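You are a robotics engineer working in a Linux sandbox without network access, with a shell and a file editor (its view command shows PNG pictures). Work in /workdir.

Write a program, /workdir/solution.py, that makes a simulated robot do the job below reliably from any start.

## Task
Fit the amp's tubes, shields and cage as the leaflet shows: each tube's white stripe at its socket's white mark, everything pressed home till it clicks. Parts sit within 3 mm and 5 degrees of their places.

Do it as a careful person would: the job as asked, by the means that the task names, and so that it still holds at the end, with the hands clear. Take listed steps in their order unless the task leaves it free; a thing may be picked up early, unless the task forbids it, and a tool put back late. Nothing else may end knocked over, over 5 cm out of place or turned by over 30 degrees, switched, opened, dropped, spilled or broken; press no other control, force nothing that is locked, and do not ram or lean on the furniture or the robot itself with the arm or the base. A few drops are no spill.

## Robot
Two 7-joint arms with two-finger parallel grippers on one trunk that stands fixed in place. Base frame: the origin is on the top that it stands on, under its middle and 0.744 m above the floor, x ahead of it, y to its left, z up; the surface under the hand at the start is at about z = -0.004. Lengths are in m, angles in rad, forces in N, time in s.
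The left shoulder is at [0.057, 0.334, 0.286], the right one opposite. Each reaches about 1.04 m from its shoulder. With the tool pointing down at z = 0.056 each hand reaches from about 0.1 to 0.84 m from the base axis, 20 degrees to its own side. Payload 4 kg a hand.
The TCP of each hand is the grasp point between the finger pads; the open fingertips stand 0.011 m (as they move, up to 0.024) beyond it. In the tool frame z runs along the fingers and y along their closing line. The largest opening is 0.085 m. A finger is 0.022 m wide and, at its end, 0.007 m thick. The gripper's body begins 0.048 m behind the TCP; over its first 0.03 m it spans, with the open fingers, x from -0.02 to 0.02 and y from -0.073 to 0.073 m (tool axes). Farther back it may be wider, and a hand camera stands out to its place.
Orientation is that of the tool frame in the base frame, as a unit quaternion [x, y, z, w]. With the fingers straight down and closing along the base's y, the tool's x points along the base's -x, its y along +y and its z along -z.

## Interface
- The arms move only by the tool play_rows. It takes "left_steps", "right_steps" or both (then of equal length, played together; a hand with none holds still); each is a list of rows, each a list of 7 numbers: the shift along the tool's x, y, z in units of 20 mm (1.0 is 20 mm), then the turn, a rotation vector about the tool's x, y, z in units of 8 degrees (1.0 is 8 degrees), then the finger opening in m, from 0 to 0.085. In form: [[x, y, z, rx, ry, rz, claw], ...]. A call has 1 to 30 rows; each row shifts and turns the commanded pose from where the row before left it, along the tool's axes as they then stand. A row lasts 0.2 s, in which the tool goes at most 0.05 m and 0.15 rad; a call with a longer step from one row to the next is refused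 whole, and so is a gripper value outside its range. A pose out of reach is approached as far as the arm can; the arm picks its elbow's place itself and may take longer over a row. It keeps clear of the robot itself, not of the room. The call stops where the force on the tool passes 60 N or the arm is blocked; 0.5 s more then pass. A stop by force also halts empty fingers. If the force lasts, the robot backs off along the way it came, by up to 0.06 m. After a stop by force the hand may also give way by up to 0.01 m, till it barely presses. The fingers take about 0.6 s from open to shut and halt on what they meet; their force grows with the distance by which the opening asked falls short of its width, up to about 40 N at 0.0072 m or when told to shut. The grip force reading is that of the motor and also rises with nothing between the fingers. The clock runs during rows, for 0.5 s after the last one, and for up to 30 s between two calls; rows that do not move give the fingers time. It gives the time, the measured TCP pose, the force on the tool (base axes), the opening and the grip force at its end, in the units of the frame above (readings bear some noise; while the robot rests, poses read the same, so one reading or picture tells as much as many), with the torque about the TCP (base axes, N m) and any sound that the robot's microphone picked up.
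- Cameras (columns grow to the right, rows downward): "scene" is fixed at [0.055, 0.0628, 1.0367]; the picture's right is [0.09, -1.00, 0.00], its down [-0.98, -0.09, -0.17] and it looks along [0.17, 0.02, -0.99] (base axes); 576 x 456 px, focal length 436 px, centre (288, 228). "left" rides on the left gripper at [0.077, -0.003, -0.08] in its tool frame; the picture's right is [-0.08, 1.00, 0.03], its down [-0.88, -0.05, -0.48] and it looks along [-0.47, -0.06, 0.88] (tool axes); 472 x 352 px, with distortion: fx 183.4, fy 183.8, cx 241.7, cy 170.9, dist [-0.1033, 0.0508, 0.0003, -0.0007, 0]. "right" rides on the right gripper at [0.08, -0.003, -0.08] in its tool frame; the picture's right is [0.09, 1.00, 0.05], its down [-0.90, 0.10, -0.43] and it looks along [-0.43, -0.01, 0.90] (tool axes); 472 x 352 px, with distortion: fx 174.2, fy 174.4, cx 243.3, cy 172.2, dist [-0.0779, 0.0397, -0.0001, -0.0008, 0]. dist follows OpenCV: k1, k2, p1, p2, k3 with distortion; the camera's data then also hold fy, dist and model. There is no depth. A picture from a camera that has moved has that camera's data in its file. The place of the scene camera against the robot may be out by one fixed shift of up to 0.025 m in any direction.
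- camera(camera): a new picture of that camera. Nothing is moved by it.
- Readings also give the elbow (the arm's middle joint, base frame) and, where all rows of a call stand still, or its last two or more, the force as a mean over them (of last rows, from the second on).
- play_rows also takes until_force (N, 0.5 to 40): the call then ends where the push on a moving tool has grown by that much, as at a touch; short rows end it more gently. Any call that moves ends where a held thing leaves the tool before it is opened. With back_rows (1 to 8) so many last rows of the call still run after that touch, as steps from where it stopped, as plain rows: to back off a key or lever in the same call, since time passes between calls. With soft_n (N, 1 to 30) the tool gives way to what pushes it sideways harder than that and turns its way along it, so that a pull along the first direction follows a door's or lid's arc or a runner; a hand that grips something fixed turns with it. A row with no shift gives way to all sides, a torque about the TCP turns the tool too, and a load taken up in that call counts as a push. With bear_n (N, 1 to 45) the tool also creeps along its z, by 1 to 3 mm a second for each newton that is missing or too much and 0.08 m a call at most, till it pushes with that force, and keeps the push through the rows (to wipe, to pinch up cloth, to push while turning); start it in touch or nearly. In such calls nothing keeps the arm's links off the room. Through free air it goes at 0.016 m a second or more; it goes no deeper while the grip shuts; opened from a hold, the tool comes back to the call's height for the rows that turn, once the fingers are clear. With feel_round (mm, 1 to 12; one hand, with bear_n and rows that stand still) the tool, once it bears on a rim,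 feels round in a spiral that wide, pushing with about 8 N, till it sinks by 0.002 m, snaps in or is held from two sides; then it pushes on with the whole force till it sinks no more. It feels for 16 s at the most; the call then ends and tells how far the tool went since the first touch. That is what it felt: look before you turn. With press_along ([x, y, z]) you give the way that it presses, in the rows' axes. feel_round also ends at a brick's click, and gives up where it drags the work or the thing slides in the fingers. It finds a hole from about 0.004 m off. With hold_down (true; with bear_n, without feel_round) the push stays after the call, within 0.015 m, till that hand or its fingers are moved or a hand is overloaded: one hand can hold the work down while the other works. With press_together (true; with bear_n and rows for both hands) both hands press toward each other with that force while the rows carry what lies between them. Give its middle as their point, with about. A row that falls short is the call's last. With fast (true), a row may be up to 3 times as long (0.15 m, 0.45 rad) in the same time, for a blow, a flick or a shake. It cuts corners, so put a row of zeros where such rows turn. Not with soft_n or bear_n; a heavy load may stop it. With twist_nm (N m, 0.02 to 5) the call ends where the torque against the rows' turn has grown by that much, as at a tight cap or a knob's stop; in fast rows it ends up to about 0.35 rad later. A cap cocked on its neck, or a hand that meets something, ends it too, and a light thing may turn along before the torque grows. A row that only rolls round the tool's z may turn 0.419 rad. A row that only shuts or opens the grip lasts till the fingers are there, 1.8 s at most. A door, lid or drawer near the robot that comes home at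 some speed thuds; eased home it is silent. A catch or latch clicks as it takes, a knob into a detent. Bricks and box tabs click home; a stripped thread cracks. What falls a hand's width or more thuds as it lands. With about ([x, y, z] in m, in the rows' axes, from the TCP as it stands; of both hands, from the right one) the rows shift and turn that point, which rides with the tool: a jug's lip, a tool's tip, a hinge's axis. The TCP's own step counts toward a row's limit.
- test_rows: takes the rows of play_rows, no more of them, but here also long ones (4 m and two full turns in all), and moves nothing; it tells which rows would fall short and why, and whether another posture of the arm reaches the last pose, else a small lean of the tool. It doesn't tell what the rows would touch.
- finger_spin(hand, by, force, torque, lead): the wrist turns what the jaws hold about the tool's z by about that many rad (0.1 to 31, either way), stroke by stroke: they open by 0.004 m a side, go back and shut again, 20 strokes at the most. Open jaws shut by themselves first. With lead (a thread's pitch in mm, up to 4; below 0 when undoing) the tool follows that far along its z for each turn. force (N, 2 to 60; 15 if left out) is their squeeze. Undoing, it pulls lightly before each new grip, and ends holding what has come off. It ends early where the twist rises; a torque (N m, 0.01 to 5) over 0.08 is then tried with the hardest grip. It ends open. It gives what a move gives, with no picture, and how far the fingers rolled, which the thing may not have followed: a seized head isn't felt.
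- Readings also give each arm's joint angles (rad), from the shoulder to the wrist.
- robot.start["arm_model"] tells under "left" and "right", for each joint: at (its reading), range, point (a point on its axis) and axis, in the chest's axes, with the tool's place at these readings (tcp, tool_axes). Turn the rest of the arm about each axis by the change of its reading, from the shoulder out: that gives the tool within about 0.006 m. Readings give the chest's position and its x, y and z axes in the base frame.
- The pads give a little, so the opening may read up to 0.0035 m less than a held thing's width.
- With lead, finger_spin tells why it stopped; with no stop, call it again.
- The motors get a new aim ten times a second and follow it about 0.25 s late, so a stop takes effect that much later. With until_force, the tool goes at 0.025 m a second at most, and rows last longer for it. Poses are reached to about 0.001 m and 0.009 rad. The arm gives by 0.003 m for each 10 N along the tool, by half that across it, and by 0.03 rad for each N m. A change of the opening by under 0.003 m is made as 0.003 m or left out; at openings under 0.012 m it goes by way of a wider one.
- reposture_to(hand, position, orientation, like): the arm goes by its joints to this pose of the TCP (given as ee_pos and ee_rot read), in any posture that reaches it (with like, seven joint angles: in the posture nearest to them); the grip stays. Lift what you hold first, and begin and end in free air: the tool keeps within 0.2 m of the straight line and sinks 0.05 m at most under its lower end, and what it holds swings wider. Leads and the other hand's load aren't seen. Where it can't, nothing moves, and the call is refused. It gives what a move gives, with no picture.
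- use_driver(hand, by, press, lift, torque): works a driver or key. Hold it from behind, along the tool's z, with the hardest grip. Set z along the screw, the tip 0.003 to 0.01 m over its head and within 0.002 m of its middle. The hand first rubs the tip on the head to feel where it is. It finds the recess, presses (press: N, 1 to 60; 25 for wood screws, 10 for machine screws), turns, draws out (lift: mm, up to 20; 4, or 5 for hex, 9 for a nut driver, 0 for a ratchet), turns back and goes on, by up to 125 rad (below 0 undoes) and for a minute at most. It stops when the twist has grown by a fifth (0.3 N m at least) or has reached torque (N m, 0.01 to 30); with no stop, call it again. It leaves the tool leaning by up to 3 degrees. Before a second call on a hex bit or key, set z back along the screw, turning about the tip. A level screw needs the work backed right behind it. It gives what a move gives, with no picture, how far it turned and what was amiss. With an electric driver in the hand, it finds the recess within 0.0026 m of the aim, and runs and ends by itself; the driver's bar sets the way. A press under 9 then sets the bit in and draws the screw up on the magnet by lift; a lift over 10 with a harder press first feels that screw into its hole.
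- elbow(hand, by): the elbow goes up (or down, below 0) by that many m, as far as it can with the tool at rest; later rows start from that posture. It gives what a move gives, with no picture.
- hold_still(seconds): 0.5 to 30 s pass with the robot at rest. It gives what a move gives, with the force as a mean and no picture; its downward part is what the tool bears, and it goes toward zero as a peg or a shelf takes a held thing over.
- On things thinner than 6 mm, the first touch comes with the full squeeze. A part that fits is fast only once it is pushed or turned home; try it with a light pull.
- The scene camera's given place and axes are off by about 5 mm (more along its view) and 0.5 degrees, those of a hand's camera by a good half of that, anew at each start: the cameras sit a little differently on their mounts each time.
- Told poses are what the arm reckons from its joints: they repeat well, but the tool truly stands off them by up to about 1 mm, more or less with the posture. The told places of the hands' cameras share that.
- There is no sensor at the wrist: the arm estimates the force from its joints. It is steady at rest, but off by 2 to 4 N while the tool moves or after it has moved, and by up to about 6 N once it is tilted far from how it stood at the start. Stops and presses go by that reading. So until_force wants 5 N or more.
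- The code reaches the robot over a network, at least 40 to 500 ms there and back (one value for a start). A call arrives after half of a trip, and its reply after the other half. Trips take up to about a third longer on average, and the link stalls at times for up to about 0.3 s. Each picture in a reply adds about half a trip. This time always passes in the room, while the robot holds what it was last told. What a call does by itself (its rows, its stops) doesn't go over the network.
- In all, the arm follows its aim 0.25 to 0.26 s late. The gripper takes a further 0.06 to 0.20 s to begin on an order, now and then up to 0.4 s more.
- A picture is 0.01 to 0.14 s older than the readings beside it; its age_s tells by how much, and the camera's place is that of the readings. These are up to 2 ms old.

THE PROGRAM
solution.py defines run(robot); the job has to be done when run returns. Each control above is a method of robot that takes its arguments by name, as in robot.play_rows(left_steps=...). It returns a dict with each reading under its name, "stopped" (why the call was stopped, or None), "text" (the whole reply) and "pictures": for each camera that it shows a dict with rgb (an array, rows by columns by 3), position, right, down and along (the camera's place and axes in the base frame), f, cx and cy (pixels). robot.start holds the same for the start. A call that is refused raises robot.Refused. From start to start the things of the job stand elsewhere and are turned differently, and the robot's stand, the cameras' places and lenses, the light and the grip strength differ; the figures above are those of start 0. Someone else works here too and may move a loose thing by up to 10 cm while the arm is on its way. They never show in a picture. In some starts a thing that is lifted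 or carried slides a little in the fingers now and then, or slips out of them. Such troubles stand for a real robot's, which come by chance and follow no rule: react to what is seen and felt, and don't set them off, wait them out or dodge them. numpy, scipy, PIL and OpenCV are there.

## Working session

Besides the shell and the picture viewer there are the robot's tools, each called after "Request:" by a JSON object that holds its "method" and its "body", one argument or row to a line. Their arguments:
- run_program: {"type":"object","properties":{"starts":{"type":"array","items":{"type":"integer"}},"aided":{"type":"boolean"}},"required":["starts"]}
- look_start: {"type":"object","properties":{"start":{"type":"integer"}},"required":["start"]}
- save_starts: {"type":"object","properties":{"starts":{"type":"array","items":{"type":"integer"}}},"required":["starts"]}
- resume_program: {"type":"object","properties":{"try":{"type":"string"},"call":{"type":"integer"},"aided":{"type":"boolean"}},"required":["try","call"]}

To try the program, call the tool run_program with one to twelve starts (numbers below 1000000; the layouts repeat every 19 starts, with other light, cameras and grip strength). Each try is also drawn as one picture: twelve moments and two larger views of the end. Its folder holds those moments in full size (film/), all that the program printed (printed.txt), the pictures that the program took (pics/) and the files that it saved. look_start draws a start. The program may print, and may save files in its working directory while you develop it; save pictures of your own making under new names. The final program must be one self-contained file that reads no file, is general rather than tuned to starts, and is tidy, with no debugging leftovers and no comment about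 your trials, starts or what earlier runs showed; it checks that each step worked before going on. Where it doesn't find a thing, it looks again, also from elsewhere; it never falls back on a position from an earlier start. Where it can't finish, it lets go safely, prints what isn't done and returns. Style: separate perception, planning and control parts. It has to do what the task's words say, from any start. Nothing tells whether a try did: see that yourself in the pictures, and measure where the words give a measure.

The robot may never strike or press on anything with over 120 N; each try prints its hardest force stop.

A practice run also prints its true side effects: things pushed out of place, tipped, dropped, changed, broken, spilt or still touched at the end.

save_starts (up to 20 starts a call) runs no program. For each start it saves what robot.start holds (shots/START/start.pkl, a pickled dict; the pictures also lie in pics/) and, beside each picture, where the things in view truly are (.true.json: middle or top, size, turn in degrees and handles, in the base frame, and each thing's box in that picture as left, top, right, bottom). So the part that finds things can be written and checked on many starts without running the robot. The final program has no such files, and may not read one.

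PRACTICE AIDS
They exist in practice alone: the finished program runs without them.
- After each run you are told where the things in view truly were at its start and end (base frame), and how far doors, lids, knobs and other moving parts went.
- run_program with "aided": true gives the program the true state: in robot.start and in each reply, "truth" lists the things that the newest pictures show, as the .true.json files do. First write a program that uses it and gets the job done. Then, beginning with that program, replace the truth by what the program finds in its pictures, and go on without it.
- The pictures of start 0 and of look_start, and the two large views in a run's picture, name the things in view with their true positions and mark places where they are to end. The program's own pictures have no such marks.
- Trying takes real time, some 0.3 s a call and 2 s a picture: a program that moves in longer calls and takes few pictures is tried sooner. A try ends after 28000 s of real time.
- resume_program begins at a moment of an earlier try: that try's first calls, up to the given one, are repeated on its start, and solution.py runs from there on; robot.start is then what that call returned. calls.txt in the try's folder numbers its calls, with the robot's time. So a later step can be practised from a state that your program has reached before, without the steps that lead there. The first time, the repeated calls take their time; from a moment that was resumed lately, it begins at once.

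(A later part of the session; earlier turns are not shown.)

```bash
cd /workdir && cat src/u_job.py src/r_body.py; cat dev/harness.py
```

```text
# ======================================================================================
# The job
# ======================================================================================

class Job:
    """Takes the leaflet's steps in order, and repeats what does not work."""

    def __init__(self, robot):
        self.body = Body(robot)
        self.scout = Scout(self.body)
        self.handler = Handler(self.body, self.scout)
        self.steps = list(STEPS)

    def persist(self, action, tries):
        """Repeats an action until it goes through. Tells if it did."""
        for attempt in range(tries):
            self.body.attempt = attempt
            checkpoint(self)  # DEV
            try:
                action()
                return True
            except Setback as setback:
                print(f"Setback: {setback}.")
                note("setback", text=str(setback))  # DEV
                self.handler.recover()
        return False

    def fit_next(self):
        """Carries the next step on from wherever it stands."""
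        scout, handler, bench = self.scout, self.handler, self.scout.bench
        if handler.held is not None and handler.patience <= 0:
            handler.patience = 3
            handler.put_down()
        if handler.held is None:
            if not scout.is_surveyed:
                scout.survey()
            handler.pick(bench.next_seat().kind)
        if not is_top_hold(handler.held):
            handler.hand_over()
        if scout.is_amp_in_doubt:
            scout.park(handler.hand)
            scout.look_at_seat(other(handler.hand), bench.next_seat())
            handler.sight = None
        if handler.sight is None and not handler.inspect() and self.body.attempt < 6:
            handler.regrip()
        handler.insert(bench.next_seat())

    def verify(self):
        """Looks whether the part that clicked last sits as it should."""
        scout, bench = self.scout, self.scout.bench
        seat = bench.seated[-1]
        self.clear_hands()
        views = scout.look_at_seat(hands_for(seat.middle)[self.body.attempt % 2], seat)
        found = fit_part(seat, [slide(0.003 * way) for way in (EX, EY)], views, bench.screens(seat))
        stripe = stripe_angle(found, views[:2], bench.screens(seat)) if seat.kind.is_tube else 0.0
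        note("verify", part=seat, found=found, views=views, bench=bench, score=found.score, shift=found.middle - seat.middle, stripe=stripe and np.degrees(stripe), followed=DEBUG["amp"])  # DEV
        if found.score < FOUND / 2 or np.linalg.norm(found.middle - seat.middle) > 0.003:
            raise Setback(f"the {seat.kind.name} is not seen on its seat")
        if stripe is None or abs(stripe) > np.radians(5):
            raise Setback(f"the stripe of the {seat.kind.name} is not seen at its mark")

    def clear_hands(self):
        for hand in HANDS:
            self.scout.park(hand)
            if hand != self.handler.hand:
                self.body.grip(hand, OPEN)

    def work(self):
        is_ready, doubtful = self.persist(self.scout.find_amp, 4), []
        while is_ready and self.steps and self.persist(self.fit_next, 16):
            kind, _ = self.steps.pop(0)
            if not self.persist(self.verify, 3):
                doubtful.append(kind.name)
        if self.handler.held is not None:
            self.persist(self.handler.put_down, 4)
        self.persist(self.clear_hands, 3)
        if doubtful:
            print("Clicked, but not seen to sit right:", ", ".join(doubtful))
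        if self.steps:
            print("Not fitted:", ", ".join(kind.name for kind, _ in self.steps))
        else:
            print("All parts have clicked home.")


def run(robot):
    Job(robot).work()
# ======================================================================================
# Control: the robot
# ======================================================================================

class Setback(Exception):
    """A step did not work; the caller may look again and repeat it."""


class NoWay(Setback):
    """An arm finds no way to a pose. It has met nothing."""


class Body:
    """The robot's readings and its basic moves."""

    def __init__(self, robot):
        self.robot, self.readings = robot, dict(robot.start)
        chest = pose(self.readings["chest position"], np.array(self.readings["chest axes"]).T)
        self.arms = {hand: Arm(self.readings["arm_model"][hand], chest) for hand in HANDS}
        self.cameras = {hand: inverse(self.tool(hand)) @ View(self.readings["pictures"][hand], hand).told
                        for hand in HANDS}
        self.mounts = {camera: np.zeros(6) for camera in HANDS + ("scene",)}
        self.aims = {hand: self.tool(hand) for hand in HANDS}
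        self.openings = {hand: OPEN for hand in HANDS}
        self.loads = {hand: NO_BALLS for hand in HANDS}
        self.trails = {hand: () for hand in HANDS}
        self.has_clicked = False
        self.attempt = 0

    def variation(self, size):
        """A level shift that is new at each repeated attempt, so that things are seen from elsewhere."""
        return size * min(self.attempt, 1) * heading(2.4 * self.attempt)

    def choose(self, plans):
        """The best of the plans, or at a repeated attempt one of the next best; None if there are none."""
        return ([None] + list(islice(plans, self.attempt % 4 + 1)))[-1]

    def tool(self, hand):
        return pose(self.readings[hand + "_ee_pos"], Rotation.from_quat(self.readings[hand + "_ee_rot"]).as_matrix())

    def posture(self, hand):
        return np.array(self.readings[hand + "_joint angles"])

    def width(self, hand):
        return float(np.clip(self.readings[hand + "_width"], 0, OPEN))

    def force(self, hand):
        return np.array(self.readings[hand + "_ft_force"])

    def stance(self, hand):
        return Stance(self.arms[hand], self.cameras[hand], self.posture(hand), self.width(hand), self.loads[hand],
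                      self.trails[hand], self.attempt)

    def stances(self, hands):
        return {hand: self.stance(hand) for hand in hands}

    def mover(self, hand, solids, partner_balls=None):
        return Mover(self.stance(hand), self.stance(other(hand)), solids, partner_balls)

    def _take_in(self, reply):
        self.readings.update(reply)
        self.has_clicked |= "snap" in str(reply.get("heard"))
        return reply["stopped"]

    def picture(self, camera):
        data = self.robot.camera(camera=camera)["pictures"][camera]
        view = View(data, camera, self.mounts[camera])
        view.tools = {hand: self.tool(hand) for hand in HANDS}
        view.blockers = np.vstack([replace(self.stance(hand), load=NO_BALLS).balls() for hand in HANDS])
        return view

    def play(self, hand, aims, **options):
        """Leads the tool through the poses, one a row. Tells why it stopped early, if it did."""
        for first in range(0, len(aims), 30):
            rows, before = [], self.aims[hand]
            for aim in aims[first:first + 30]:
                step, before = inverse(before) @ aim, aim
                rows.append([*(step[:3, 3] / 0.02).tolist(), *(np.degrees(rotvec(step[:3, :3])) / 8).tolist(),
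                             float(self.openings[hand])])
            try:
                stopped = self._take_in(self.robot.play_rows(**{hand + "_steps": rows}, **options))
            except self.robot.Refused as refusal:
                raise Setback(f"the {hand} arm refused a move: {refusal}") from None
            self.aims[hand] = self.tool(hand) if stopped else before
            if stopped:
                return stopped
        return None

    def glide(self, hand, target, step=0.025, swing=0.12, **options):
        return self.play(hand, interpolate(self.aims[hand], target, step, swing), **options)

    def shift(self, hand, way, step=0.025):
        return self.glide(hand, pose(way) @ self.aims[hand], step)

    def back_off(self, hand):
        return self.glide(hand, self.aims[hand] @ pose(EZ * -0.065), 0.012)

    def grip(self, hand, opening):
        self.openings[hand] = float(np.clip(opening, 0, OPEN))
        self.play(hand, [self.aims[hand]] * 2)
        return self.width(hand)

    def travel(self, hand, tool, posture, solids):
        """Goes by the joints to a tool pose along a clear route."""
        route = self.mover(hand, solids).route(posture)
        if route is None:
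            raise NoWay(f"there is no clear route for the {hand} arm")
        for like in route[:-1]:
            self.swing(hand, like)
        self.swing(hand, route[-1], tool)

    def roll(self, hand, tool, posture, angle):
        """Turns the last joint by an angle from a posture, and fetches the elbow back if it has wandered."""
        aim = tool @ spin(self.arms[hand].signs[6] * angle)
        note("roll", q=self.posture(hand), drift=np.abs(self.posture(hand) - posture)[:6].max(), lev=self.arms[hand].leverage(self.posture(hand))[0])  # DEV
        if np.abs(self.posture(hand) - posture)[:6].max() > 0.5:
            self.swing(hand, np.append(posture[:6], posture[6] + angle), aim)
        elif stopped := self.glide(hand, aim, swing=0.25):
            raise Setback(f"the {hand} hand was stopped as it turned: {stopped}")

    def swing(self, hand, like, aim=None, halvings=3):
        """One straight move of the joints; in halves where the arm won't take it whole."""
        aim = self.arms[hand].forward(like)[2][0] if aim is None else aim
        self.trails[hand] = (self.posture(hand), *self.trails[hand][:12])
        try:
            stopped = self._take_in(self.robot.reposture_to(
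                hand=hand, position=aim[:3, 3].tolist(), like=like.tolist(),
                orientation=Rotation.from_matrix(aim[:3, :3]).as_quat().tolist()))
        except self.robot.Refused as refusal:
            note("refused", hand=hand, a=self.posture(hand), b=like, text=str(refusal)[:40])  # DEV
            if not halvings:
                raise NoWay(f"the {hand} arm refused a move: {refusal}") from None
            self.swing(hand, (self.posture(hand) + like) / 2, None, halvings - 1)
            self.swing(hand, like, aim, halvings - 1)
            return
        self.aims[hand] = self.tool(hand) if stopped else aim
        if stopped:
            raise Setback(f"the {hand} arm was stopped: {stopped}")
        if np.abs(self.posture(hand) - like).max() > 0.6:
            note("flipped", hand=hand, a=self.trails[hand][0], b=like, got=self.posture(hand))  # DEV
            raise NoWay(f"the {hand} arm took another posture than planned")
import os; os.environ["OMP_NUM_THREADS"]=os.environ["OPENBLAS_NUM_THREADS"]="1"
import sys, pickle, time, copy, importlib.util, shutil, glob
shutil.copy('/workdir/dev/sol.py','sol_copy.py')
spec=importlib.util.spec_from_file_location('sol','sol_copy.py'); sol=importlib.util.module_from_spec(spec); sys.modules['sol']=sol; spec.loader.exec_module(sol)
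import numpy as np, cv2
cv2.setNumThreads(1)
np.set_printoptions(precision=4,suppress=True,linewidth=250)
sol.View.__getstate__=lambda s:{k:v for k,v in s.__dict__.items() if k not in('tone','robot_range')}
sol.Kind.__reduce__=lambda k:{'preamp tube':'PREAMP','power tube':'POWER','rectifier':'RECTIFIER','shield':'SHIELD','cage':'CAGE'}[k.name]
RESUME=None
#EXTRA
class Spy:
    def __init__(s,r): s.r=r; s.n=0; s.start=r.start; s.Refused=r.Refused; s.t=0; s.truth=None
    def __getattr__(s,name):
        f=getattr(s.r,name)
        def call(**k):
            out=f(**k); s.n+=1; s.t=out.get('t',s.t)
            if out.get('truth'): s.truth=out['truth']
            if out.get('heard') or (out.get('stopped') and 'until_force' not in k): sol.note('event',call=name,heard=out.get('heard'),stopped=out.get('stopped'),L=out.get('left_ee_pos'),R=out.get('right_ee_pos'))
            return out
        return call
def run(robot):
    spy=Spy(robot); log=open('log.txt','w'); count=[0]; t0=time.time(); os.makedirs('n',exist_ok=True)
    def short(v):
        if isinstance(v,float): return f'{v:.4g}'
        if isinstance(v,(list,tuple)): return '('+' '.join(map(short,v))+')'
        return str(v)
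    def note(tag,**k):
        count[0]+=1
        big=('views','bench','part','found','screens','amp','leaflet','grasp','wanted','seat_part','mounts')
        s=' '.join(f'{a}={short(b)}' for a,b in k.items() if not isinstance(b,(sol.Part,sol.Bench)) and (a not in big or a=='found'))
        if spy.truth and 'views' in k and 'part' in k:
            key=k['part'].kind.name.split()[0]; k['truth']=spy.truth
            s+=' TRUTH '+str([(t['centre'],t['yaw'],t['tilt']) for t in spy.truth if key in t['name'] or (tag=='verify' and 'chassis' in t['name'])])
        log.write(f"{count[0]} c{spy.n} t{spy.t:.0f} cpu{time.process_time():.0f} r{time.time()-t0:.0f} {tag} {k['part'].kind.name if 'part' in k else ''} {s}\n"); log.flush()
        if 'views' in k or 'bench' in k: pickle.dump(k,open(f'n/{count[0]:03d}_{tag}.pkl','wb'))
    def checkpoint(job):
        job.body.robot=None; job.body.readings.pop('pictures',None); pickle.dump(job,open(f'n/ck_{spy.n}.pkl','wb')); job.body.robot=spy; note('checkpoint')
    sol.note,sol.checkpoint=note,checkpoint
    if RESUME:
        job=pickle.load(open(RESUME,'rb')); job.body.robot=spy; spy.n=int(RESUME.split('_')[-1][:-4]); sol.Scout.find_amp=lambda s:None
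        for a in job.body.arms.values(): a.low[5]=0.2
    else: job=sol.Job(spy)
    job.work()
```

```bash
cd /workdir && awk 'length>120 {print FILENAME": "FNR": "$0}' solution.py; cat src/s_scout.py
```

```text
solution.py: 199:         return [block(self.frame, *self.scale * box) for box in (CHASSIS * [(1, 1, 0), (1, 1, 1)], TRANSFORMERS, CONTROLS)]
solution.py: 1053:     fits = [fit_holder(pose((*place[:2], amp.bench)) @ spin(angle), nearest_views(views, place, solids, 6), amp, solids, 0.02)
solution.py: 1081:         return [] if self.holder is None else [block(self.holder, *self.amp.scale * box) for box in (HOLDER, HOLDER_PAD)]
solution.py: 1131:         return fit_outline(self.amp_outline, guess, on_bench(guess[:3, 3], way, 6 * way), views, solids, (1.0, 0.4, 0.15))
solution.py: 1191:             errors = [known for known in self.mistaken if known.kind is part.kind and known.solid().distance(part.middle) < 0]
solution.py: 1971:     for z, y, x, elevation, azimuth in grid((0.09, 0.14, 0.2), (0.04, -0.03, -0.1), (0.21, 0.27), (45, 65), (70, 110, 40)):
solution.py: 2014:     mover = Mover(stance, partner, replace(bench, holder=None if in_holder else bench.holder).solids() + room(bench, -0.04))
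solution.py: 2147:             shoves.append(Shove(part, plan_grasp(list(pressing_holds(moved)), stances, solids, part_slide[1]), *part_slide))
# ======================================================================================
# Control: looking about
# ======================================================================================

# Where along the row of sockets to look, from which azimuth and elevation, and the camera's rolls.
CALIBRATION_VIEWS = [(0.03, 115, 48, range(0, 360, 30)), (0.06, 180, 62, range(0, 360, 30)),
                     (-0.06, 180, 62, range(0, 360, 30)), (0.02, 180, 80, (0, 15, -15)),
                     (0, 180, 85, (90, 75, 105)), (-0.02, 180, 80, (180, 165, 195))]


def overhead(distance):
    """Camera offsets: straight above if the arm gets there, else leaning."""
    return [distance * EZ, (distance + 0.04) * EZ] + [
        distance * bearing(azimuth, np.radians(elevation)) / np.sin(np.radians(elevation))
        for elevation in (70, 50) for azimuth in angles_to(360, 90)]


def aslant(distance, azimuth, elevation):
    """Camera offsets near a bearing, which is given in degrees."""
    return [(distance + more) * bearing(np.radians(azimuth + aside), np.radians(elevation + higher))
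            for more, higher in ((0, 0), (0.03, 12)) for aside in (0, 25, -25)]


def azimuth_of(way):
    return np.degrees(np.arctan2(way[1], way[0]))


def hands_for(point):
    """Both hands, the nearer first."""
    return HANDS if point[1] > 0 else HANDS[::-1]


class Scout:
    """Takes the hands about the bench, and keeps what their cameras have found."""

    def __init__(self, body):
        self.body, self.bench = body, None
        self.is_surveyed = self.is_amp_in_doubt = self.has_part_fallen = False

    def solids(self, without=None, headroom=0.04):
        return unknown_room() if self.bench is None else room(self.bench, headroom) + self.bench.solids(without)

    def travel(self, hand, tool, posture):
        self.body.travel(hand, tool, posture, self.solids())

    def aim_camera(self, hand, target, offsets, headroom=0.04, rolls=range(0, 360, 30), partner_balls=None):
        """Points a hand's camera at a target from one of the offsets. Tells if the hand got to any."""
        solids = self.solids(headroom=headroom)
        mover = self.body.mover(hand, solids, partner_balls)
        for tool, posture in mover.viewpoints(np.asarray(target, float), offsets, rolls)[:3]:
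            with suppress(NoWay):
                self.body.travel(hand, tool, posture, solids)
                return True
        return False

    def look(self, hand, *aim):
        """A list with the picture from an aimed camera, empty if it can't be aimed so."""
        return [self.body.picture(hand)] if self.aim_camera(hand, *aim) else []

    def park(self, hand, tries=4):
        """Takes a hand up and to its side; where it finds no way there, it first edges into the open."""
        body, place = self.body, np.array([0.38, 0.4 if hand == "left" else -0.4, 0.36])
        if np.linalg.norm(body.tool(hand)[:3, 3] - place) < 0.01:
            return
        mover = body.mover(hand, self.solids())
        tools = [pose(place, DOWN) @ spin(angle) for angle in angles_to(360, 90)]
        for (posture, _), tool in sorted(((reachable(mover, [tool]), tool) for tool in tools), key=lambda o: o[0][1]):
            if posture is not None:
                with suppress(NoWay):
                    return self.travel(hand, tool, posture)
        way_out = pose(body.mover(hand, self.solids()).way_out())
        note("wayout", hand=hand, way=way_out[:3, 3], q=body.posture(hand))  # DEV
        if not tries or body.glide(hand, way_out @ body.aims[hand], 0.005, until_force=12):
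            raise NoWay(f"the {hand} arm can't get out of the way")
        self.park(hand, tries - 1)

    def find_amp(self):
        """Finds the amp and the leaflet, and calibrates the hand cameras on the sockets."""
        self.bench, views, amp = None, [], None
        for hand in HANDS:
            self.park(hand)
        for hand, y in (("left", 0.0), ("left", 0.15), ("right", -0.15), ("right", 0.0)):
            self.park(other(hand))
            views += self.look(hand, (0.4, y, 0.05) + self.body.variation(0.03), aslant(0.42, 180, 75))
            if views and (amp := spot_amp(views[-1])) is not None:
                break
        else:
            raise Setback("the amp is not in sight")
        for hand, side in zip(HANDS, (1, -1)):
            self.park(other(hand))
            for y, azimuth in ((0.05, 180), (0.22, 170)):
                target = amp.point([0.2, side * y, 0.1]) + self.body.variation(0.03)
                views += self.look(hand, target, aslant(0.42, side * azimuth, 55))
        if (leaflet := find_leaflet(views, amp)) is None:
            raise Setback("the leaflet is not in sight")
        self.bench, close = Bench(amp, leaflet), []
        for hand, side in (("right", -1), ("left", 1)):
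            self.park(other(hand))
            for y, azimuth, elevation, rolls in CALIBRATION_VIEWS:
                offsets = [distance * bearing(np.radians(side * azimuth), np.radians(elevation))
                           for distance in (0.17, 0.195, 0.22)]
                close += self.look(hand, amp.point([0, side * y, SOCKET_TOP]), offsets, 0.105, rolls)
        if (amp := calibrate(close, amp, self.body.mounts)) is None:
            raise Setback("the sockets are not seen well enough")
        self.bench = Bench(amp, find_leaflet(views, amp) or leaflet)
        note("amp", amp=amp, leaflet=self.bench.leaflet, views=views + close, mounts=self.body.mounts, support=DEBUG["leaflet"])  # DEV

    def survey(self):
        """Looks over the whole bench for the wanted parts, and again from other places if one is missing."""
        bench, wanted, views = self.bench, self.bench.wanted(), []
        for shift in (0.0, 0.065):
            places = grid(np.arange(0.13, 0.6, 0.13) - shift, np.arange(-0.35, 0.43, 0.14) - shift, [bench.amp.bench])
            places += EY * bench.amp.frame[1, 3] / 2 + self.body.variation(0.03)
            places = [place for place in places if bench.leaflet.distance(place + 0.05 * EZ) > 0]
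            for hand in HANDS:
                self.park(other(hand))
                for place in sorted((p for p in places if hands_for(p)[0] == hand), key=lambda p: abs(p[1])):
                    views += self.look(hand, place, overhead(0.26), 0.115)
            bench.locate_holder(views)
            if bench.holder is not None and wanted[0].is_tube:
                views += self.look_at_holder()
            bench.survey(views, self.has_part_fallen)
            note("survey", bench=bench, views=views, wanted=wanted, found=[(p.kind.name, round(p.score, 2), p.middle) for p in bench.loose])  # DEV
            if sum(part.score > FOUND for part in bench.loose) == len(wanted):
                break
        self.is_surveyed = True

    def look_at_holder(self):
        holder, views = self.bench.holder, []
        hand = hands_for(holder[:3, 3])[0]
        self.park(other(hand))
        for azimuth, x in ((90, 0.05), (90, -0.05), (-90, 0)):
            offsets = aslant(0.25, azimuth_of(holder[:3, 0]) + azimuth, 48)
            views += self.look(hand, carry(holder, [x, 0, 0.05]), offsets, 0.115)
        return views

    def examine(self, part):
        """Fits a loose part anew from close by, and finds which end is its top."""
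        bench, views = self.bench, []
        distance = 0.21 if part.kind is CAGE else 0.17
        azimuths = azimuth_of(part.axis) + np.array((0, 180, 90) if part.kind is SHIELD else (45, 165, 285))
        for hand in hands_for(part.middle):
            self.park(other(hand))
            for offsets in [overhead(distance)] + [aslant(distance, azimuth, 52) for azimuth in azimuths]:
                views += self.look(hand, part.middle + self.body.variation(0.015), offsets)
            if len(views) > 2:
                break
        found = refine(part, views, bench.screens(part))
        note("examine", part=part, found=found, views=views, screens=bench.screens(part), score=found.score, shift=found.middle - part.middle, ends=None if part.kind.is_tube else DEBUG.get("ends"))  # DEV
        rivals = [refine(Part(kind, part.scale, part.frame), views, bench.screens(part)).score
                  for kind in TUBES if part.kind.is_tube and kind is not part.kind]
        if found.score < max(rivals + [FOUND]):
            bench.mistaken.append(part)
            raise Setback(f"the {part.kind.name} is not where it was expected")
        part.frame, part.score = found.frame, found.score
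        bench.refit_near(part, views)

    def confirm(self, part, hand):
        """A last look before a hand closes in, since someone may have moved the part."""
        views = [self.body.picture(hand)]
        seen = fit_part(part, [slide(0.002 * way) for way in (EX, EY)], views)
        note("confirm", part=part, found=seen, views=views, score=seen.score, like=likeness(seen, views), shift=seen.middle - part.middle)  # DEV
        if seen.score + 0.25 * np.sqrt(likeness(seen, views)) < 0.3:
            raise Setback(f"the {part.kind.name} has moved")

    def look_at_load(self, hand, part, partner_balls):
        """Views of the part in the other hand, from two places on this hand's side."""
        distance, views = {CAGE: 0.23, SHIELD: 0.19}.get(part.kind, 0.18), []
        for azimuths in ((60, 70, 80), (120, 110, 100)):
            offsets = [(distance + more) * bearing(*np.radians([azimuth if hand == "left" else -azimuth, elevation]))
                       for azimuth, more, elevation in grid(azimuths, (0, 0.04), (35, 20))]
            if self.aim_camera(hand, part.point(EZ * part.kind.anchor), offsets, partner_balls=partner_balls):
                views.append(self.body.picture(hand))
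        return views

    def look_at_seat(self, hand, seat):
        """Views of a seat from the amp's front and from above. They also show if the amp has shifted."""
        bench, views = self.bench, []
        target = seat.point(EZ * 0.03) + self.body.variation(0.02)
        for aside in (-30, 30):
            offsets = aslant(0.24 if seat.kind is CAGE else 0.18, azimuth_of(-bench.amp.frame[:3, 0]) + aside, 48)
            views += self.look(hand, target, offsets)
        views += self.look(hand, bench.amp.point([0, 0, SOCKET_TOP]), overhead(0.25))
        if not bench.follow_amp(views):
            raise Setback("the amp is not where it was")
        self.is_amp_in_doubt = False
        return views
```

```bash
cd /workdir && cat src/f_bench.py
```

```text
# ======================================================================================
# Perception: what lies on the bench
# ======================================================================================

GLIMPSED, FOUND = 0.11, 0.16


class Map:
    """A plan of part of the bench at one height, each spot taken from the views most above it.

    It holds each spot's colour, and how busy the pictures are there.
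    """

    STEP = 0.002

    def __init__(self, views, centre, reach, solids):
        self.sheet = sheet_at(pose(centre), reach, self.STEP)
        total = np.zeros(self.sheet.shape, np.float32)
        weight, rises = np.zeros((2, *self.sheet.shape[:2]), np.float32)
        for view in views:
            steep = unit(view.eye - self.sheet)[..., 2]
            near = steep > 0.7
            tone, seen = view.plan_view(self.sheet[near], solids)
            share = seen * steep[near] ** 12 / (view.eye[2] - centre[2]) ** 4
            light = np.full(near.shape, np.nan)
            light[near] = np.where(seen, np.log(tone.mean(-1) + 0.15), np.nan)
            rises[near] += np.nan_to_num(np.hypot(*np.gradient(light))[near]) * share
            total[near] += tone * share[:, None]
            weight[near] += share
        self.seen = weight > 0
        self.tone = np.where(self.seen[..., None], total / np.maximum(weight, 1e-9)[..., None], np.float32(1))
        self.busy = rises / np.maximum(weight, 1e-9)

    def outside(self, solids, margin):
        free = self.seen.copy()
        for solid in solids:
            free[free] = solid.distance(self.sheet[free]) > margin
        return free

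    @staticmethod
    def vivid(tone):
        logs = np.log(tone + 0.15)
        return logs + 1.5 * (logs - logs.mean(-1, keepdims=True))

    def matches(self, patches, scale, angles, free, count):
        """The places and headings at which the plan correlates best with a sketch made of patches."""
        logs = self.vivid(self.tone) * free[..., None]
        powers = np.dstack([free, logs.mean(-1), (logs ** 2).mean(-1)]).astype(np.float32)
        local = sheet_at(pose(), scale * np.hypot(max(np.abs(patches[0][:2])), patches[0][2]) + 0.002, self.STEP)
        scores = []
        for angle in angles:
            along, across, _ = np.moveaxis(local @ turn(EZ * angle) / scale, -1, 0)
            sketch, window = np.full(local.shape, patches[0][3]), None
            for start, end, half, tone in patches:
                inside = np.minimum(np.minimum(along - start, end - along), half - np.abs(across))
                cover = ramp(inside, -self.STEP, self.STEP)
                window = np.float32(cover / cover.sum()) if window is None else window
                sketch += cover[..., None] * (tone - sketch)
            sketch = self.vivid(sketch)
            sketch -= (sketch.mean(-1) * window).sum()
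            share, mean, square = np.moveaxis(correlate(powers, window), -1, 0)
            mean /= np.maximum(share, 0.1)
            product = sum(correlate(logs[..., i], sketch[..., i] * window) for i in range(3)) / 3
            product -= mean * correlate(powers[..., 0], sketch.mean(-1) * window)
            variance = np.maximum(square - share * mean ** 2, 0) + 0.01
            scores.append(product / np.sqrt(variance * ((sketch ** 2).mean(-1) * window).sum()) * (share > 0.55))
        turned = np.argmax(scores, axis=0)
        cells = peaks(np.max(scores, axis=0), 5, 0.25)[:count]
        DEBUG["ncc"] = np.max(scores, axis=0)[tuple(cells.T)]  # DEV
        return [(self.sheet[tuple(cell)], angles[turned[tuple(cell)]]) for cell in cells]


def sketch_of(kind):
    """How a lying part looks from above: patches (from, to, half width, tone) about its anchor."""
    top, side = kind.length, max(kind.radius, kind.half_width)
    if kind.is_tube:
        base = np.array(kind.base_tone)
        patches = [(-0.005, top + 0.008, side + 0.007, 0.8), (0, PINS, 0.003, base), (PINS, BASE_TOP, side, base),
                   (*LABEL, side - 0.003, base + 0.1), (PINS, BASE_TOP, 0.005, base + 0.55),
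                   (BASE_TOP, top, kind.top_radius, 0.58), (BASE_TOP, 0.041, 0.005, 0.85)]
    elif kind is SHIELD:
        patches = [(-0.012, top + 0.012, side + 0.008, 0.85), (0, top, side, 1.0), (0, top, 0.009, 2.0)]
    else:
        patches = [(-0.03, top + 0.03, side + 0.03, 0.85), (-0.005, top + 0.005, side + 0.005, 0.4)]
    return [(start - kind.anchor, end - kind.anchor, half, tone) for start, end, half, tone in patches]


SHIELD_TOP_SKETCH = [(-0.026, 0.026, 0.026, 0.9), (-0.015, 0.015, 0.015, 1.6), (-0.006, 0.006, 0.006, 0.4)]
HOLDER_SKETCH = [(-0.135, 0.135, 0.045, 0.85), (-0.12, 0.12, 0.03, 0.4), (-0.119, 0.119, 0.0245, (1.35, 1.0, 0.7))]
HOLDER_SKETCH += [(x - 0.009, x + 0.009, 0.009, 0.4) for x, _, _ in HOLDER_HOLES]


def find_clutter(plan, bench_height, known):
    """Boxes round whatever stands out from the bench top and is none of the known solids."""
    free = plan.outside(known, 0.003)
    logs = np.log(plan.tone + 0.15)
    filled = np.where(free[..., None], logs, blur(logs * free[..., None], 12) / (blur(free, 12)[..., None] + 1e-6))
    ground = cv2.medianBlur(np.uint8(np.clip(filled * 80 + 140, 0, 255)), 45) / 80 - 1.75
    odd = filled - ground
    level = odd.mean(-1)
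    glint = cv2.dilate(np.uint8((blur(level, 1) - blur(level, 3) > 0.17) & plan.outside(known, 0.008)), disc(5))
    mask = np.uint8(((np.ptp(odd, axis=-1) > 0.2) | (level > 0.3) | (glint > 0)) & free)
    mask = ndimage.binary_fill_holes(cv2.morphologyEx(mask, cv2.MORPH_CLOSE, disc(2))) & free
    labels, count = ndimage.label(cv2.morphologyEx(np.uint8(mask), cv2.MORPH_OPEN, disc(3)))
    solids = []
    for label in range(1, count + 1):
        centre, size, angle = cv2.minAreaRect(np.float32(plan.sheet[labels == label][:, :2]))
        is_small = max(size) < 0.036
        half = np.full(2, 0.013) if is_small else np.array(size) / 2 + 0.001
        solids.append(block(pose((*centre, bench_height)) @ spin(np.radians(angle)),
                            (*-half, 0), (*half, 0.017 if is_small else 0.032), is_small))
    return solids


def find_leaflet(views, amp):
    """The leaflet that leans behind the amp, as a solid."""
    def outline(_):
        corners = PAGE_WIDTH / 2 * np.outer([1, -1, -1, 1, 1], EY) + PAGE_HEIGHT * np.outer([0, 0, 1, 1, 0], EZ)
        return np.vstack([straight(a, b, 0.025) for a, b in zip(corners, corners[1:])])

    def fit(frame, rounds):
        foot = frame[:3, 3]
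        grow = 0.06 * (pose(-foot) - np.diag([0, 0, 0, 1]))
        return fit_outline(outline, frame, on_bench(foot, 0.022, 0.09) + [grow, slide(EZ * 0.008)],
                           views, amp.solids()[:2], rounds)

    views = nearest_views(views, amp.point([0.2, 0, 0.12]), (), 6)
    guesses = [amp.frame @ pose((0.12 * amp.scale + x, y, 0)) @ spin(angle) @ pose(axes=turn(EY * PAGE_LEAN))
               for x, y, angle in grid((0.025, 0.065), np.arange(-0.16, 0.17, 0.04), (-0.16, 0, 0.16))]
    fits = sorted((fit(guess, (1.0,)) for guess in guesses), key=lambda f: -f[1])
    frame, support = max((fit(frame, (0.6, 0.3, 0.1)) for frame, _ in fits[:4]), key=lambda f: f[1])
    size = np.linalg.norm(frame[:3, 0])
    DEBUG["leaflet"] = support  # DEV
    if support < 0.3:
        return None
    return block(pose(frame[:3, 3], frame[:3, :3] / size), (-0.002, -size * PAGE_WIDTH / 2 - 0.002, 0),
                 (0.16, size * PAGE_WIDTH / 2 + 0.002, size * PAGE_HEIGHT + 0.005))


def find_holder(plan, views, amp, solids):
    """The pose of the wooden tube holder, or None."""
    fits = [fit_holder(pose((*place[:2], amp.bench)) @ spin(angle), nearest_views(views, place, solids, 6), amp, solids, 0.02)
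            for place, angle in plan.matches(HOLDER_SKETCH, amp.scale, angles_to(180, 6), plan.seen, 6)]
    frame, support = max(fits, key=lambda fit: fit[1], default=(None, 0))
    DEBUG["holder"] = DEBUG["ncc"][0], support  # DEV
    return frame if support > 0.3 else None


def fit_holder(frame, views, amp, solids, way):
    return fit_outline(lambda eye: box_outline(eye, *amp.scale * HOLDER), frame,
                       on_bench(frame[:3, 3], way, 5 * way), views, solids, (1.0, 0.4, 0.15))


@dataclass
class Bench:
    """All that is known to stand and lie about, and the parts that a close look did not bear out."""
    amp: Amp
    leaflet: Solid
    holder: np.ndarray = None
    loose: list = field(default_factory=list)
    seated: list = field(default_factory=list)
    clutter: list = field(default_factory=list)
    mistaken: list = field(default_factory=list)

    def screens(self, without=None):
        """The solids that hide things from the cameras."""
        parts = [part.solid() for part in self.loose + self.seated if part is not without]
        return self.amp.solids()[:2] + [self.leaflet] + trunk_solids() + self.holder_solids()[:1] + parts

    def holder_solids(self):
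        return [] if self.holder is None else [block(self.holder, *self.amp.scale * box) for box in (HOLDER, HOLDER_PAD)]

    def solids(self, without=None):
        parts = [part.solid() for part in self.loose + self.seated if part is not without]
        return self.amp.solids() + [self.leaflet] + trunk_solids() + self.holder_solids() + parts + self.clutter

    def in_holder(self, part):
        return self.holder is not None and part.is_standing and self.holder_solids()[0].distance(part.frame[:3, 3]) < 0

    def move_holder(self, matrix):
        for part in filter(self.in_holder, self.loose):
            part.frame = matrix @ part.frame
        self.holder = matrix @ self.holder

    def with_holder_moved(self, matrix):
        bench = replace(self, loose=[copy(part) for part in self.loose])
        bench.move_holder(matrix)
        return bench

    def next_seat(self):
        """The part of the next step as it is to sit."""
        kind, place = STEPS[len(self.seated)]
        return Part(kind, self.amp.scale, pose(self.amp.point(place), self.amp.frame[:3, :3]))

    def wanted(self):
        return [kind for kind, _ in STEPS[len(self.seated):]]

    def headroom(self, part):
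        """How far a part has to rise to be clear of its neighbours and of what it covers."""
        return max((covered.length + 0.03 for covered in self.covered_by(part)), default=0.07)

    def covered_by(self, cover):
        return [part for part in self.seated if part is not cover and cover.solid().distance(part.middle) < 0]

    def amp_outline(self, eye):
        """The edges of the chassis, of the empty sockets and of the uncovered seated parts."""
        amp = self.amp
        pieces = [box_outline(eye, *amp.scale * CHASSIS, 0.025)]
        socket = amp.scale * np.array([PLATE[1, 2], SOCKET_TOP, SOCKET_RADIUS])
        for foot in amp.scale * np.outer(SOCKET_Y[len(self.seated):], EY):
            pieces.append(foot + drum_outline(eye - foot, *socket, rims=(False, True)))
        covered = [part for cover in self.seated if not cover.kind.is_tube for part in self.covered_by(cover)]
        for part in self.seated:
            if part not in covered:
                local = inverse(amp.frame) @ part.frame
                pieces.append(carry(local, part_outline(part, carry(inverse(local), eye))))
        return np.vstack(pieces)

    def fit_amp(self, views, way, solids=(), change=np.zeros(5)):
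        guess = self.amp.nudged(change).frame
        return fit_outline(self.amp_outline, guess, on_bench(guess[:3, 3], way, 6 * way), views, solids, (1.0, 0.4, 0.15))

    def follow_amp(self, views):
        """Moves the amp with its parts to where the views show it, if it has shifted. Tells if they show it."""
        frame, support = self.fit_amp(views, 0.01)
        if support < FOUND:
            shifts = np.linspace(-0.09, 0.09, 7)
            frame, support = max((self.fit_amp(views, 0.017, change=change)
                                  for change in grid(shifts, shifts, [0], (-0.2, 0, 0.2), [0])), key=lambda fit: fit[1])
        motion, ends = frame @ inverse(self.amp.frame), np.array([self.amp.socket(0), self.amp.socket(3)])
        DEBUG["amp"] = support, np.linalg.norm(carry(motion, ends) - ends, axis=1).max()  # DEV
        if support > FOUND and np.linalg.norm(carry(motion, ends) - ends, axis=1).max() > 0.0018:
            self.amp.frame = frame
            for part in self.seated:
                part.frame = motion @ part.frame
        return support > FOUND

    def has_room(self, part, slack):
        """Whether the part's axis keeps off the known solids."""
        axis = carry(part.frame, np.outer(np.linspace(0.25, 0.75, 4), EZ * part.length))
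        return min(solid.distance(axis).min() for solid in self.screens()) > part.radius - slack

    def guesses(self, kind, plan, high_plan):
        """Groups of poses worth trying wherever the plans hint at a part, and how far off they may be."""
        amp, free = self.amp, plan.outside(self.screens() + self.holder_solids(), 0.002)
        angles = angles_to(360 if kind.is_tube else 180, 15)
        for place, angle in plan.matches(sketch_of(kind), amp.scale, angles, free, 3 if kind is CAGE else 12):
            poses = lying_poses(kind, amp, place)
            if kind is CAGE:
                yield poses + standing_poses(kind, amp, place), 0.022
            elif kind is SHIELD:
                yield [part for part in poses if abs(part.axis @ heading(angle)) > 0.9], 0.009
            else:
                yield [part for part in poses if self.has_room(part, 0.009)], 0.004
        if kind.is_tube:
            for cell in peaks(blur(plan.busy * free, 3.5), 5, 0)[:10]:
                poses = staggered(lying_poses(kind, amp, plan.sheet[tuple(cell)]), -0.001)
                yield [part for part in poses if self.has_room(part, 0.012)], 0.007
        if kind is SHIELD:
            for place, _ in high_plan.matches(SHIELD_TOP_SKETCH, amp.scale, [0.0], high_plan.seen, 10):
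                yield standing_poses(kind, amp, place), 0.006

    def guesses_on_amp(self, views):
        """The same for the part of the next step, if that has fallen onto the chassis or onto its seat."""
        seat = self.next_seat()
        plans = [self.plan(views, CHASSIS[1, 2] + height) for height in (0.016, SHIELD.length)]
        for plan in plans:
            plan.seen &= self.amp.is_under(plan.sheet)
        yield from self.guesses(seat.kind, *plans)
        yield [seat.moved(pose(EZ * rise)) for rise in (0.003, 0.007, 0.011)], 0.006

    def fits(self, groups, views):
        screens = self.screens()
        for poses, way in groups:
            seeing = poses and nearest_views(views, poses[0].point(EZ * poses[0].kind.anchor), screens, 5)
            if len(seeing) > 1:
                yield best_fit(poses, seeing, screens, way)

    def admit(self, fits, wanted):
        """Takes the best of the fits for loose parts, and strikes them off the wanted list."""
        def rank(part):
            errors = [known for known in self.mistaken if known.kind is part.kind and known.solid().distance(part.middle) < 0]
            return -part.score * 0.5 ** len(errors)

        for part in sorted(fits, key=rank):
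            DEBUG["found"].append(part)  # DEV
            is_on_seat = np.linalg.norm(part.middle - self.next_seat().middle) < 0.015
            has_room = self.has_room(part, 0.008) or part.kind.is_tube and self.in_holder(part) or is_on_seat
            is_new = all(known.solid().distance(part.middle) > 0.005 for known in self.loose)
            if part.score > GLIMPSED and part.kind in wanted and has_room and is_new:
                wanted.remove(part.kind)
                self.loose.append(part)

    def plan(self, views, height):
        return Map(views, (0.33, 0, self.amp.bench + height * self.amp.scale), (0.39, 0.54), self.screens())

    def locate_holder(self, views):
        self.holder = None
        self.holder = find_holder(self.plan(views, 0.02), views, self.amp, self.screens())

    def survey(self, views, also_on_amp):
        """Finds the wanted parts and whatever else lies about."""
        wanted, self.loose, self.clutter = self.wanted(), [], []
        DEBUG["found"] = []  # DEV
        holes = [] if self.holder is None else [self.holder @ pose(hole) for hole in self.amp.scale * HOLDER_HOLES]
        in_holes = list(self.fits([([Part(kind, self.amp.scale, hole)], 0.004)
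                                   for hole in holes for kind in set(wanted) if kind.is_tube], views))
        self.admit([tube for tube in in_holes if tube.score > FOUND], wanted)
        plan, high_plan = self.plan(views, 0.016), self.plan(views, SHIELD.length)
        for kind in (CAGE, RECTIFIER, PREAMP, POWER, SHIELD):
            if kind in wanted:
                faint = [tube for tube in in_holes if tube.kind is kind]
                groups = list(self.guesses(kind, plan, high_plan))
                if also_on_amp and kind is self.next_seat().kind:
                    groups += self.guesses_on_amp(views)
                self.admit([*faint, *self.fits(groups, views)], wanted)
        DEBUG["plan"] = plan  # DEV
        self.clutter = find_clutter(self.plan(views, 0.015), self.amp.bench, self.solids())

    def refit_near(self, part, views):
        """Fits the holder and the loose parts next to a part anew, from its close views."""
        if self.holder is not None and self.holder_solids()[0].distance(part.middle) < 0.07:
            screens = self.amp.solids() + [loose.solid() for loose in self.loose]
            frame, support = fit_holder(self.holder, views, self.amp, screens, 0.006)
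            self.holder = frame if support > 0.3 else self.holder
        for near in self.loose:
            if near is not part and near.solid().distance(part.middle) < 0.07:
                found = best_fit([near], views, self.screens(near), 0.005)
                near.frame = found.frame if found.score > FOUND else near.frame
```

```bash
cd /workdir && cat src/p_grasp.py; sed -n 95,125p src/q_shove.py
```

```text
# ======================================================================================
# Planning: grasps, handovers and seats
# ======================================================================================

OPEN, EMPTY = 0.085, 0.0008
TOP_GRIP = 0.028
CAGE_WALL = 0.003


@dataclass
class Grasp:
    """A tool pose with the jaws' opening before they shut and the width that they should then hold."""
    tool: np.ndarray
    opening: float
    width: float
    cost: float = 0.0
    hand: str = None
    posture: np.ndarray = None

    @property
    def approach(self):
        return self.tool @ pose(EZ * -0.07)

    def moved(self, matrix):
        return replace(self, tool=matrix @ self.tool)


def is_top_hold(part):
    """Whether a part, given in the tool frame, is held by its top."""
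    return part.axis[2] < -0.85 and part.middle[2] > PADS[2]


def jaws_at(tips, forward, closing, width):
    """Both tool poses that put the middle between the fingertips at a point."""
    tool = pose(tips - forward * fingertip(width), axes_from(forward, np.cross(closing, forward)))
    return tool, tool @ spin(np.pi)


def top_grasps(part, rolls):
    width = 2 * part.kind.top_radius * part.scale
    tips = carry(part.frame, EZ * (part.length - TOP_GRIP))
    for roll in [0.0] if part.kind is CAGE else rolls:
        for tool in jaws_at(tips, -part.axis, part.frame[:3, :3] @ heading(roll), width):
            for play, cost in ((0.022, 0), (0.01, 0.6)):
                yield Grasp(tool, width + play, width, cost)


def side_grasps(part):
    """Grasps across a round part that leave its top free for the other hand."""
    down = axes_from(part.axis, -EZ)[:, 0]
    highest = part.length - TOP_GRIP - 0.016
    for height, roll, pitch, depth in grid((0.017, 0.0225, 0.029, 0.046), (0, 12, -12, 24, -24, 36, -36),
                                           (-15, 0, 15, 30, 45, 60), (0.01, 0.007, 0.0045)):
        if height * part.scale > highest:
            continue
        width = 2 * part.scale * (part.kind.radius if height < 0.04 else part.kind.top_radius)
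        across = turn(part.axis * np.radians(roll)) @ down
        forward = np.cos(np.radians(pitch)) * across + np.sin(np.radians(pitch)) * part.axis
        cost = abs(roll) / 30 + abs(pitch - 5) / 40 + 20 * abs(height - 0.0225) + 250 * (0.01 - depth)
        for tool in jaws_at(part.point(EZ * height) + depth * forward, forward, np.cross(across, part.axis), width):
            camera_in_way = 0.7 * (tool[:3, 0] @ part.axis > 0)
            for play, tight in ((0.018, 0), (0.009, 0.4), (0.004, 1.2)):
                yield Grasp(tool, width + play, width, cost + camera_in_way + tight)


def wall_grasps(cage):
    """Pinches of a wall at the cage's open end, the inner finger passing under the next wall's edge."""
    half = cage.corners[1]
    for up, side in ((EX, EY), (-EX, EY), (EY, EX), (-EY, EX)):
        for sign, pitch in grid((-1, 1), np.radians((35, 45, 60, 90))):
            forward, under = np.sin(pitch) * EZ - np.cos(pitch) * up, -np.cos(pitch) * EZ - np.sin(pitch) * up
            corner = up * (half - CAGE_WALL) + sign * side * (half - CAGE_WALL / 2)
            tips = corner + 0.0145 * under + 0.029 * cage.scale * forward
            for tool in jaws_at(tips, forward, side, CAGE_WALL):
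                cost = abs(pitch - 0.8) + 0.3 * (tool[:3, 0] @ under < 0)
                yield Grasp(cage.frame @ tool, 0.022, CAGE_WALL, cost)


def grasps_of(part):
    """The grasps of a loose part that come from above."""
    if part.is_standing:
        grasps = top_grasps(part, FLATS[FLATS < np.pi])
    else:
        grasps = wall_grasps(part) if part.kind is CAGE else side_grasps(part)
    return [grasp for grasp in grasps if grasp.tool[2, 2] < -0.45]


def clear_grasps(grasps, solids, camera, motions=(), least=0.0008):
    """The grasps for which the hand has room, also through the motions; the best first."""
    groups, clear = {}, []
    for grasp in grasps:
        groups.setdefault(grasp.opening, []).append(grasp)
    for opening, group in groups.items():
        tools, balls = np.array([grasp.tool for grasp in group]), hand_balls(opening, camera[:3, 3])
        stages = [tools @ pose(EZ * -back) for back in (-0.001, 0.015, 0.04, 0.07)] + [m @ tools for m in motions]
        gaps = np.full(len(tools), 0.01)
        for stage in stages:
            if (left := gaps > least).any():
                gaps[left] = np.minimum(gaps[left], gap_to_solids(place_balls(stage[left], balls), solids, 0.01))
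        clear += [replace(grasp, cost=grasp.cost + 500 * max(0.0035 - gap, 0))
                  for grasp, gap in zip(group, gaps) if gap > least]
    return sorted(clear, key=lambda grasp: grasp.cost)


def reachable(mover, tools, tries=3):
    """The best posture for the first tool pose from which the arm can follow the others, and its effort."""
    postures, efforts = mover.options(tools[0])
    for posture, effort in list(zip(postures, efforts))[:tries]:
        if len(tools) == 1 or mover.follow(posture, tools[1:]) is not None:
            return posture, effort
    return None, np.inf


def plan_grasp(grasps, stances, solids, motions=(), least=0.0008):
    """The best of the grasps that an arm can reach, lead through the motions and lift; or None.

    Earlier stances are preferred. The other arm is taken to be out of the way.
    """
    best, tried = None, set()
    for rank, (hand, stance) in enumerate(stances.items()):
        clear = clear_grasps(grasps, solids + [s.column() for s in stances.values()], stance.camera, motions, least)
        if not clear:
            break
        mover = Mover(stance, stances[other(hand)], solids, NO_BALLS)
        for grasp in clear:
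            if best is not None and grasp.cost + 0.7 * rank > best.cost - 0.3:
                break
            key = (hand, *np.round(grasp.tool[:3, :3], 2).ravel(), *np.round(grasp.tool[:3, 3] / 0.04))
            if key not in tried:
                tried.add(key)
                path = [grasp.approach, grasp.tool] + [motion @ grasp.tool for motion in motions]
                posture, effort = reachable(mover, path + [pose(EZ * 0.07) @ path[-1]])
                cost = grasp.cost + 0.7 * rank + 0.1 * effort
                if posture is not None and (best is None or cost < best.cost):
                    best = replace(grasp, cost=cost, hand=hand, posture=posture)
    return best


def part_balls(part):
    """Balls that cover a part."""
    if part.kind is CAGE:
        centres, radius = part.point(grid([0], np.linspace(-0.042, 0.042, 4), np.linspace(0.016, 0.09, 4))), 0.033
    else:
        centres, radius = part.point(grid([0], [0], np.linspace(0.01, part.kind.length - 0.01, 5))), part.radius + 0.002
    return np.column_stack([centres, np.full(len(centres), radius)])


def base_grasps(tube):
    """Grasps from above across a tube's base, with the pads on flats."""
    width, ways = 2 * tube.radius, heading(FLATS) @ tube.frame[:3, :3].T
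    for across in sorted(ways, key=lambda way: way[2])[:5:2]:
        tips = tube.point(EZ * tube.kind.anchor) + 0.01 * across
        for tool in jaws_at(tips, across, np.cross(across, tube.axis), width):
            yield Grasp(tool, width + 0.018, width, float(tool[:3, 0] @ tube.axis > 0))


def receiving_grasps(part, giver_tool):
    """Grasps of a held part's top, or of its base if the top is taken.

    Jaws that cross the giver's straighten the part and come first.
    """
    if is_top_hold(part.moved(inverse(giver_tool))):
        return list(base_grasps(part))
    closing = part.frame[:3, :3].T @ giver_tool[:3, 1]
    grasps = top_grasps(part, np.arctan2(closing[1], closing[0]) + np.array([np.pi / 2, 0]))
    return [replace(grasp, cost=abs(grasp.tool[:3, 1] @ giver_tool[:3, 1])) for grasp in grasps if not grasp.cost]


def plan_receipt(part, giver, taker, solids):
    """How the taker gets at the part that the giver holds as it stands, or None."""
    giver_tool = giver.arm.forward(giver.posture)[2][0]
    mover = Mover(replace(taker, width=2 * part.radius + 0.022), replace(giver, load=NO_BALLS), solids)
    found = []
    for grasp in receiving_grasps(part, giver_tool):
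        if mover.hand_gaps(np.array([grasp.tool, grasp.approach])).min() > 0.002:
            posture, effort = reachable(mover, [grasp.approach, grasp.tool], 2)
            if posture is not None:
                found.append(replace(grasp, cost=grasp.cost + 0.3 * effort, posture=posture))
    return min(found, key=lambda grasp: grasp.cost, default=None)


def plan_handovers(held, giver, taker, solids, bench_height, swings):
    """Tool poses and postures in which the giver can offer its part: low, and in front of the amp.

    The taker gets at the part also if that swings between the pads by any of the given angles.
    """
    top_hand, downward = (giver, EX) if is_top_hold(held) else (taker, EZ)
    side, mover, offers = np.sign(top_hand.arm.shoulder[1]), Mover(giver, taker, solids), []
    for x, y, z, azimuth, elevation, roll in grid((0.21, 0.27, 0.33), (-0.16, -0.08, 0), (0.15, 0.21, 0.28),
                                                  (90, 65), (10, 40, 70), (0, 40, -40, 90, -90)):
        axis = bearing(side * np.radians(azimuth), np.radians(elevation))
        axes = axes_from(axis, -EZ) @ turn(EZ * np.radians(roll)) @ axes_from(held.axis, downward).T
        tool = pose([x, side * y, bench_height + z] - axes @ held.middle, axes)
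        offers.append((8 * x + 10 * z + abs(roll) / 60 + abs(elevation - 25) / 60, tool))
    gaps = mover.hand_gaps(np.array([tool for _, tool in offers]))
    for _, tool in sorted((offer for offer, gap in zip(offers, gaps) if gap > 0.03), key=lambda offer: offer[0]):
        reach = receiving_grasps(held.moved(tool), tool)[0]
        if not (giver.arm.has_room_for(tool @ pose(EZ * -0.06)) and taker.arm.has_room_for(reach.approach)):
            continue
        body = np.array([(0, 0, -back, 0.075) for back in (0.08, 0.16, 0.24)])
        if gap_to_solids(place_balls(reach.tool, body), solids)[0] < 0.01:
            continue
        posture, _ = reachable(mover, [tool, tool @ pose(EZ * -0.06)], 2)
        swung = (held.moved(tool @ expm(pivot(PADS, EY * angle))) for angle in swings)
        if (posture is not None and all(plan_receipt(p, replace(giver, posture=posture), taker, solids) for p in swung)
                and mover.route(posture)):
            yield tool, posture


def plan_showings(held, holder, watcher, solids, bench_height):
    """Poses in which the holder can turn its part a full turn before the watcher's camera.

    Yields a tool pose with its posture for each of the two; the holder's last joint is wound back.
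    """
    side, mover = np.sign(watcher.arm.shoulder[1]), Mover(holder, watcher, solids)
    distance = {CAGE: 0.21, SHIELD: 0.15}.get(held.kind, 0.125)
    for z, y, x, elevation, azimuth in grid((0.09, 0.14, 0.2), (0.04, -0.03, -0.1), (0.21, 0.27), (45, 65), (70, 110, 40)):
        foot = np.array([x, side * y, bench_height + z])
        axes = axes_from(bearing(side * np.radians(azimuth), -np.radians(elevation)), EZ)
        tool = pose(foot, axes) @ pose(EZ * -held.frame[2, 3])
        turning = np.array([tool @ spin(angle) for angle in angles_to(360, 30)])
        postures = [posture for posture in mover.options(tool, 0.03)[0] if posture[5] > 0.6]
        if not postures or mover.hand_gaps(turning).min() < 0.025:
            continue
        posture = np.append(postures[0][:6], np.copysign(2.79, holder.posture[6]))
        tool = tool @ spin(holder.arm.signs[6] * (posture[6] - postures[0][6]))
        wide = mover.hand[mover.hand[:, 3] > 0.0095]
        sweep = np.vstack([replace(holder, posture=posture).balls(), place_balls(turning, wide).reshape(-1, 4)])
        offsets = [(distance + more) * axes @ bearing(np.radians(around), np.radians(ahead))
                   for more, ahead, around in grid((0, 0.025), (0, 15), (0, 35, -35))]
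        target = foot - 0.025 * axes[:, 2]
        for view in Mover(watcher, holder, solids, sweep).viewpoints(target, offsets, range(0, 360, 30))[:1]:
            if mover.route(posture) and Mover(watcher, replace(holder, posture=posture), solids).route(view[1]):
                yield (tool, posture), view


def plan_placing(held, frames, rise, mover):
    """The tool pose that puts a held part at one of the frames, and the posture for a rise above it."""
    found = []
    for frame in frames:
        tool = frame @ inverse(held.frame)
        above = pose(EZ * rise) @ tool
        if mover.hand_gaps(above[None])[0] > 0.003:
            posture, effort = reachable(mover, [above, pose(EZ * -0.012) @ tool])
            if posture is not None:
                found.append((effort, tool, posture))
    return min(found, key=lambda option: option[0])[1:] if found else None


def plan_put_downs(held, bench, stance, partner):
    """Tool poses that rest a held part on a free spot, and the postures above them.

    A part held by its top is stood up, a tube in the holder; any other is laid down.
    """
    amp, upright = bench.amp, is_top_hold(held)
    in_holder = upright and held.kind.is_tube and bench.holder is not None
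    spots = grid(np.arange(0.2, 0.5, 0.03), np.arange(-0.39, 0.4, 0.03), [amp.bench])
    spots = carry(bench.holder, amp.scale * HOLDER_HOLES) if in_holder else spots
    level = axes_from(held.axis, -EZ)
    mover = Mover(stance, partner, replace(bench, holder=None if in_holder else bench.holder).solids() + room(bench, -0.04))
    corners = carry(held.frame, grid(*held.corners.T)) if held.kind is CAGE or upright else None
    for spot in sorted(spots, key=lambda spot: np.linalg.norm(spot - stance.arm.shoulder * [0, 0.7, 0] - 0.3 * EX)):
        for angle in angles_to(360, 45):
            axes = (turn(EZ * angle) if upright else axes_from(heading(angle), EZ)) @ level.T
            height = held.radius if corners is None else -((corners - held.middle) @ axes[2]).min()
            tool = pose(spot + EZ * height - axes @ held.middle, axes)
            if mover.hand_gaps(tool[None])[0] > 0.008:
                posture, _ = reachable(mover, [pose(EZ * 0.07) @ tool, tool])
                if posture is not None:
                    yield tool, posture

    easy = [grasp.moved(inverse(part.frame)) for grasp in grasps_of(part)
            if grasp.cost < 1.7 and grasp.opening > grasp.width + 0.015]
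    easy = list({tuple(grasp.tool[:3, :3].round(2).ravel()): grasp
                 for grasp in sorted(easy, key=lambda grasp: -grasp.cost)}.values())
    index = bench.loose.index(part)
    queue = [(0.0, None, None)] + [(cost(shift), (shift, motions), None)
                                   for shift, motions in holder_slides(bench, part, holder_shift)]
    for _ in range(2500):
        if not queue:
            break
        so_far, holder_slide, part_slide = queue.pop(min(range(len(queue)), key=lambda i: queue[i][0]))
        after = bench if holder_slide is None else bench.with_holder_moved(holder_slide[1][-1])
        moved = after.loose[index]
        solids = room(after, 0) + after.solids(moved)
        if part_slide is None and abs(moved.axis[2]) < 0.5:
            queue += [(so_far + 0.8 + cost(way[0]), holder_slide, way) for way in part_slides(moved, solids)]
        frame = moved.frame if part_slide is None else part_slide[1][-1] @ moved.frame
        if not so_far or not plan_grasp([grasp.moved(frame) for grasp in easy], stances, solids, least=0.0025):
            continue
        shoves = []
        if holder_slide is not None:
            grasps = list(holder_grasps(bench.holder, bench.amp.scale))
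            others = room(bench, 0) + replace(bench, holder=None).solids()
            shoves.append(Shove(None, plan_grasp(grasps, stances, others, holder_slide[1], 0.002), *holder_slide))
        if part_slide is not None:
            shoves.append(Shove(part, plan_grasp(list(pressing_holds(moved)), stances, solids, part_slide[1]), *part_slide))
        if all(shove.grasp for shove in shoves):
            DEBUG["shoves"] = shoves, _  # DEV
            return shoves[0]
    return None
```

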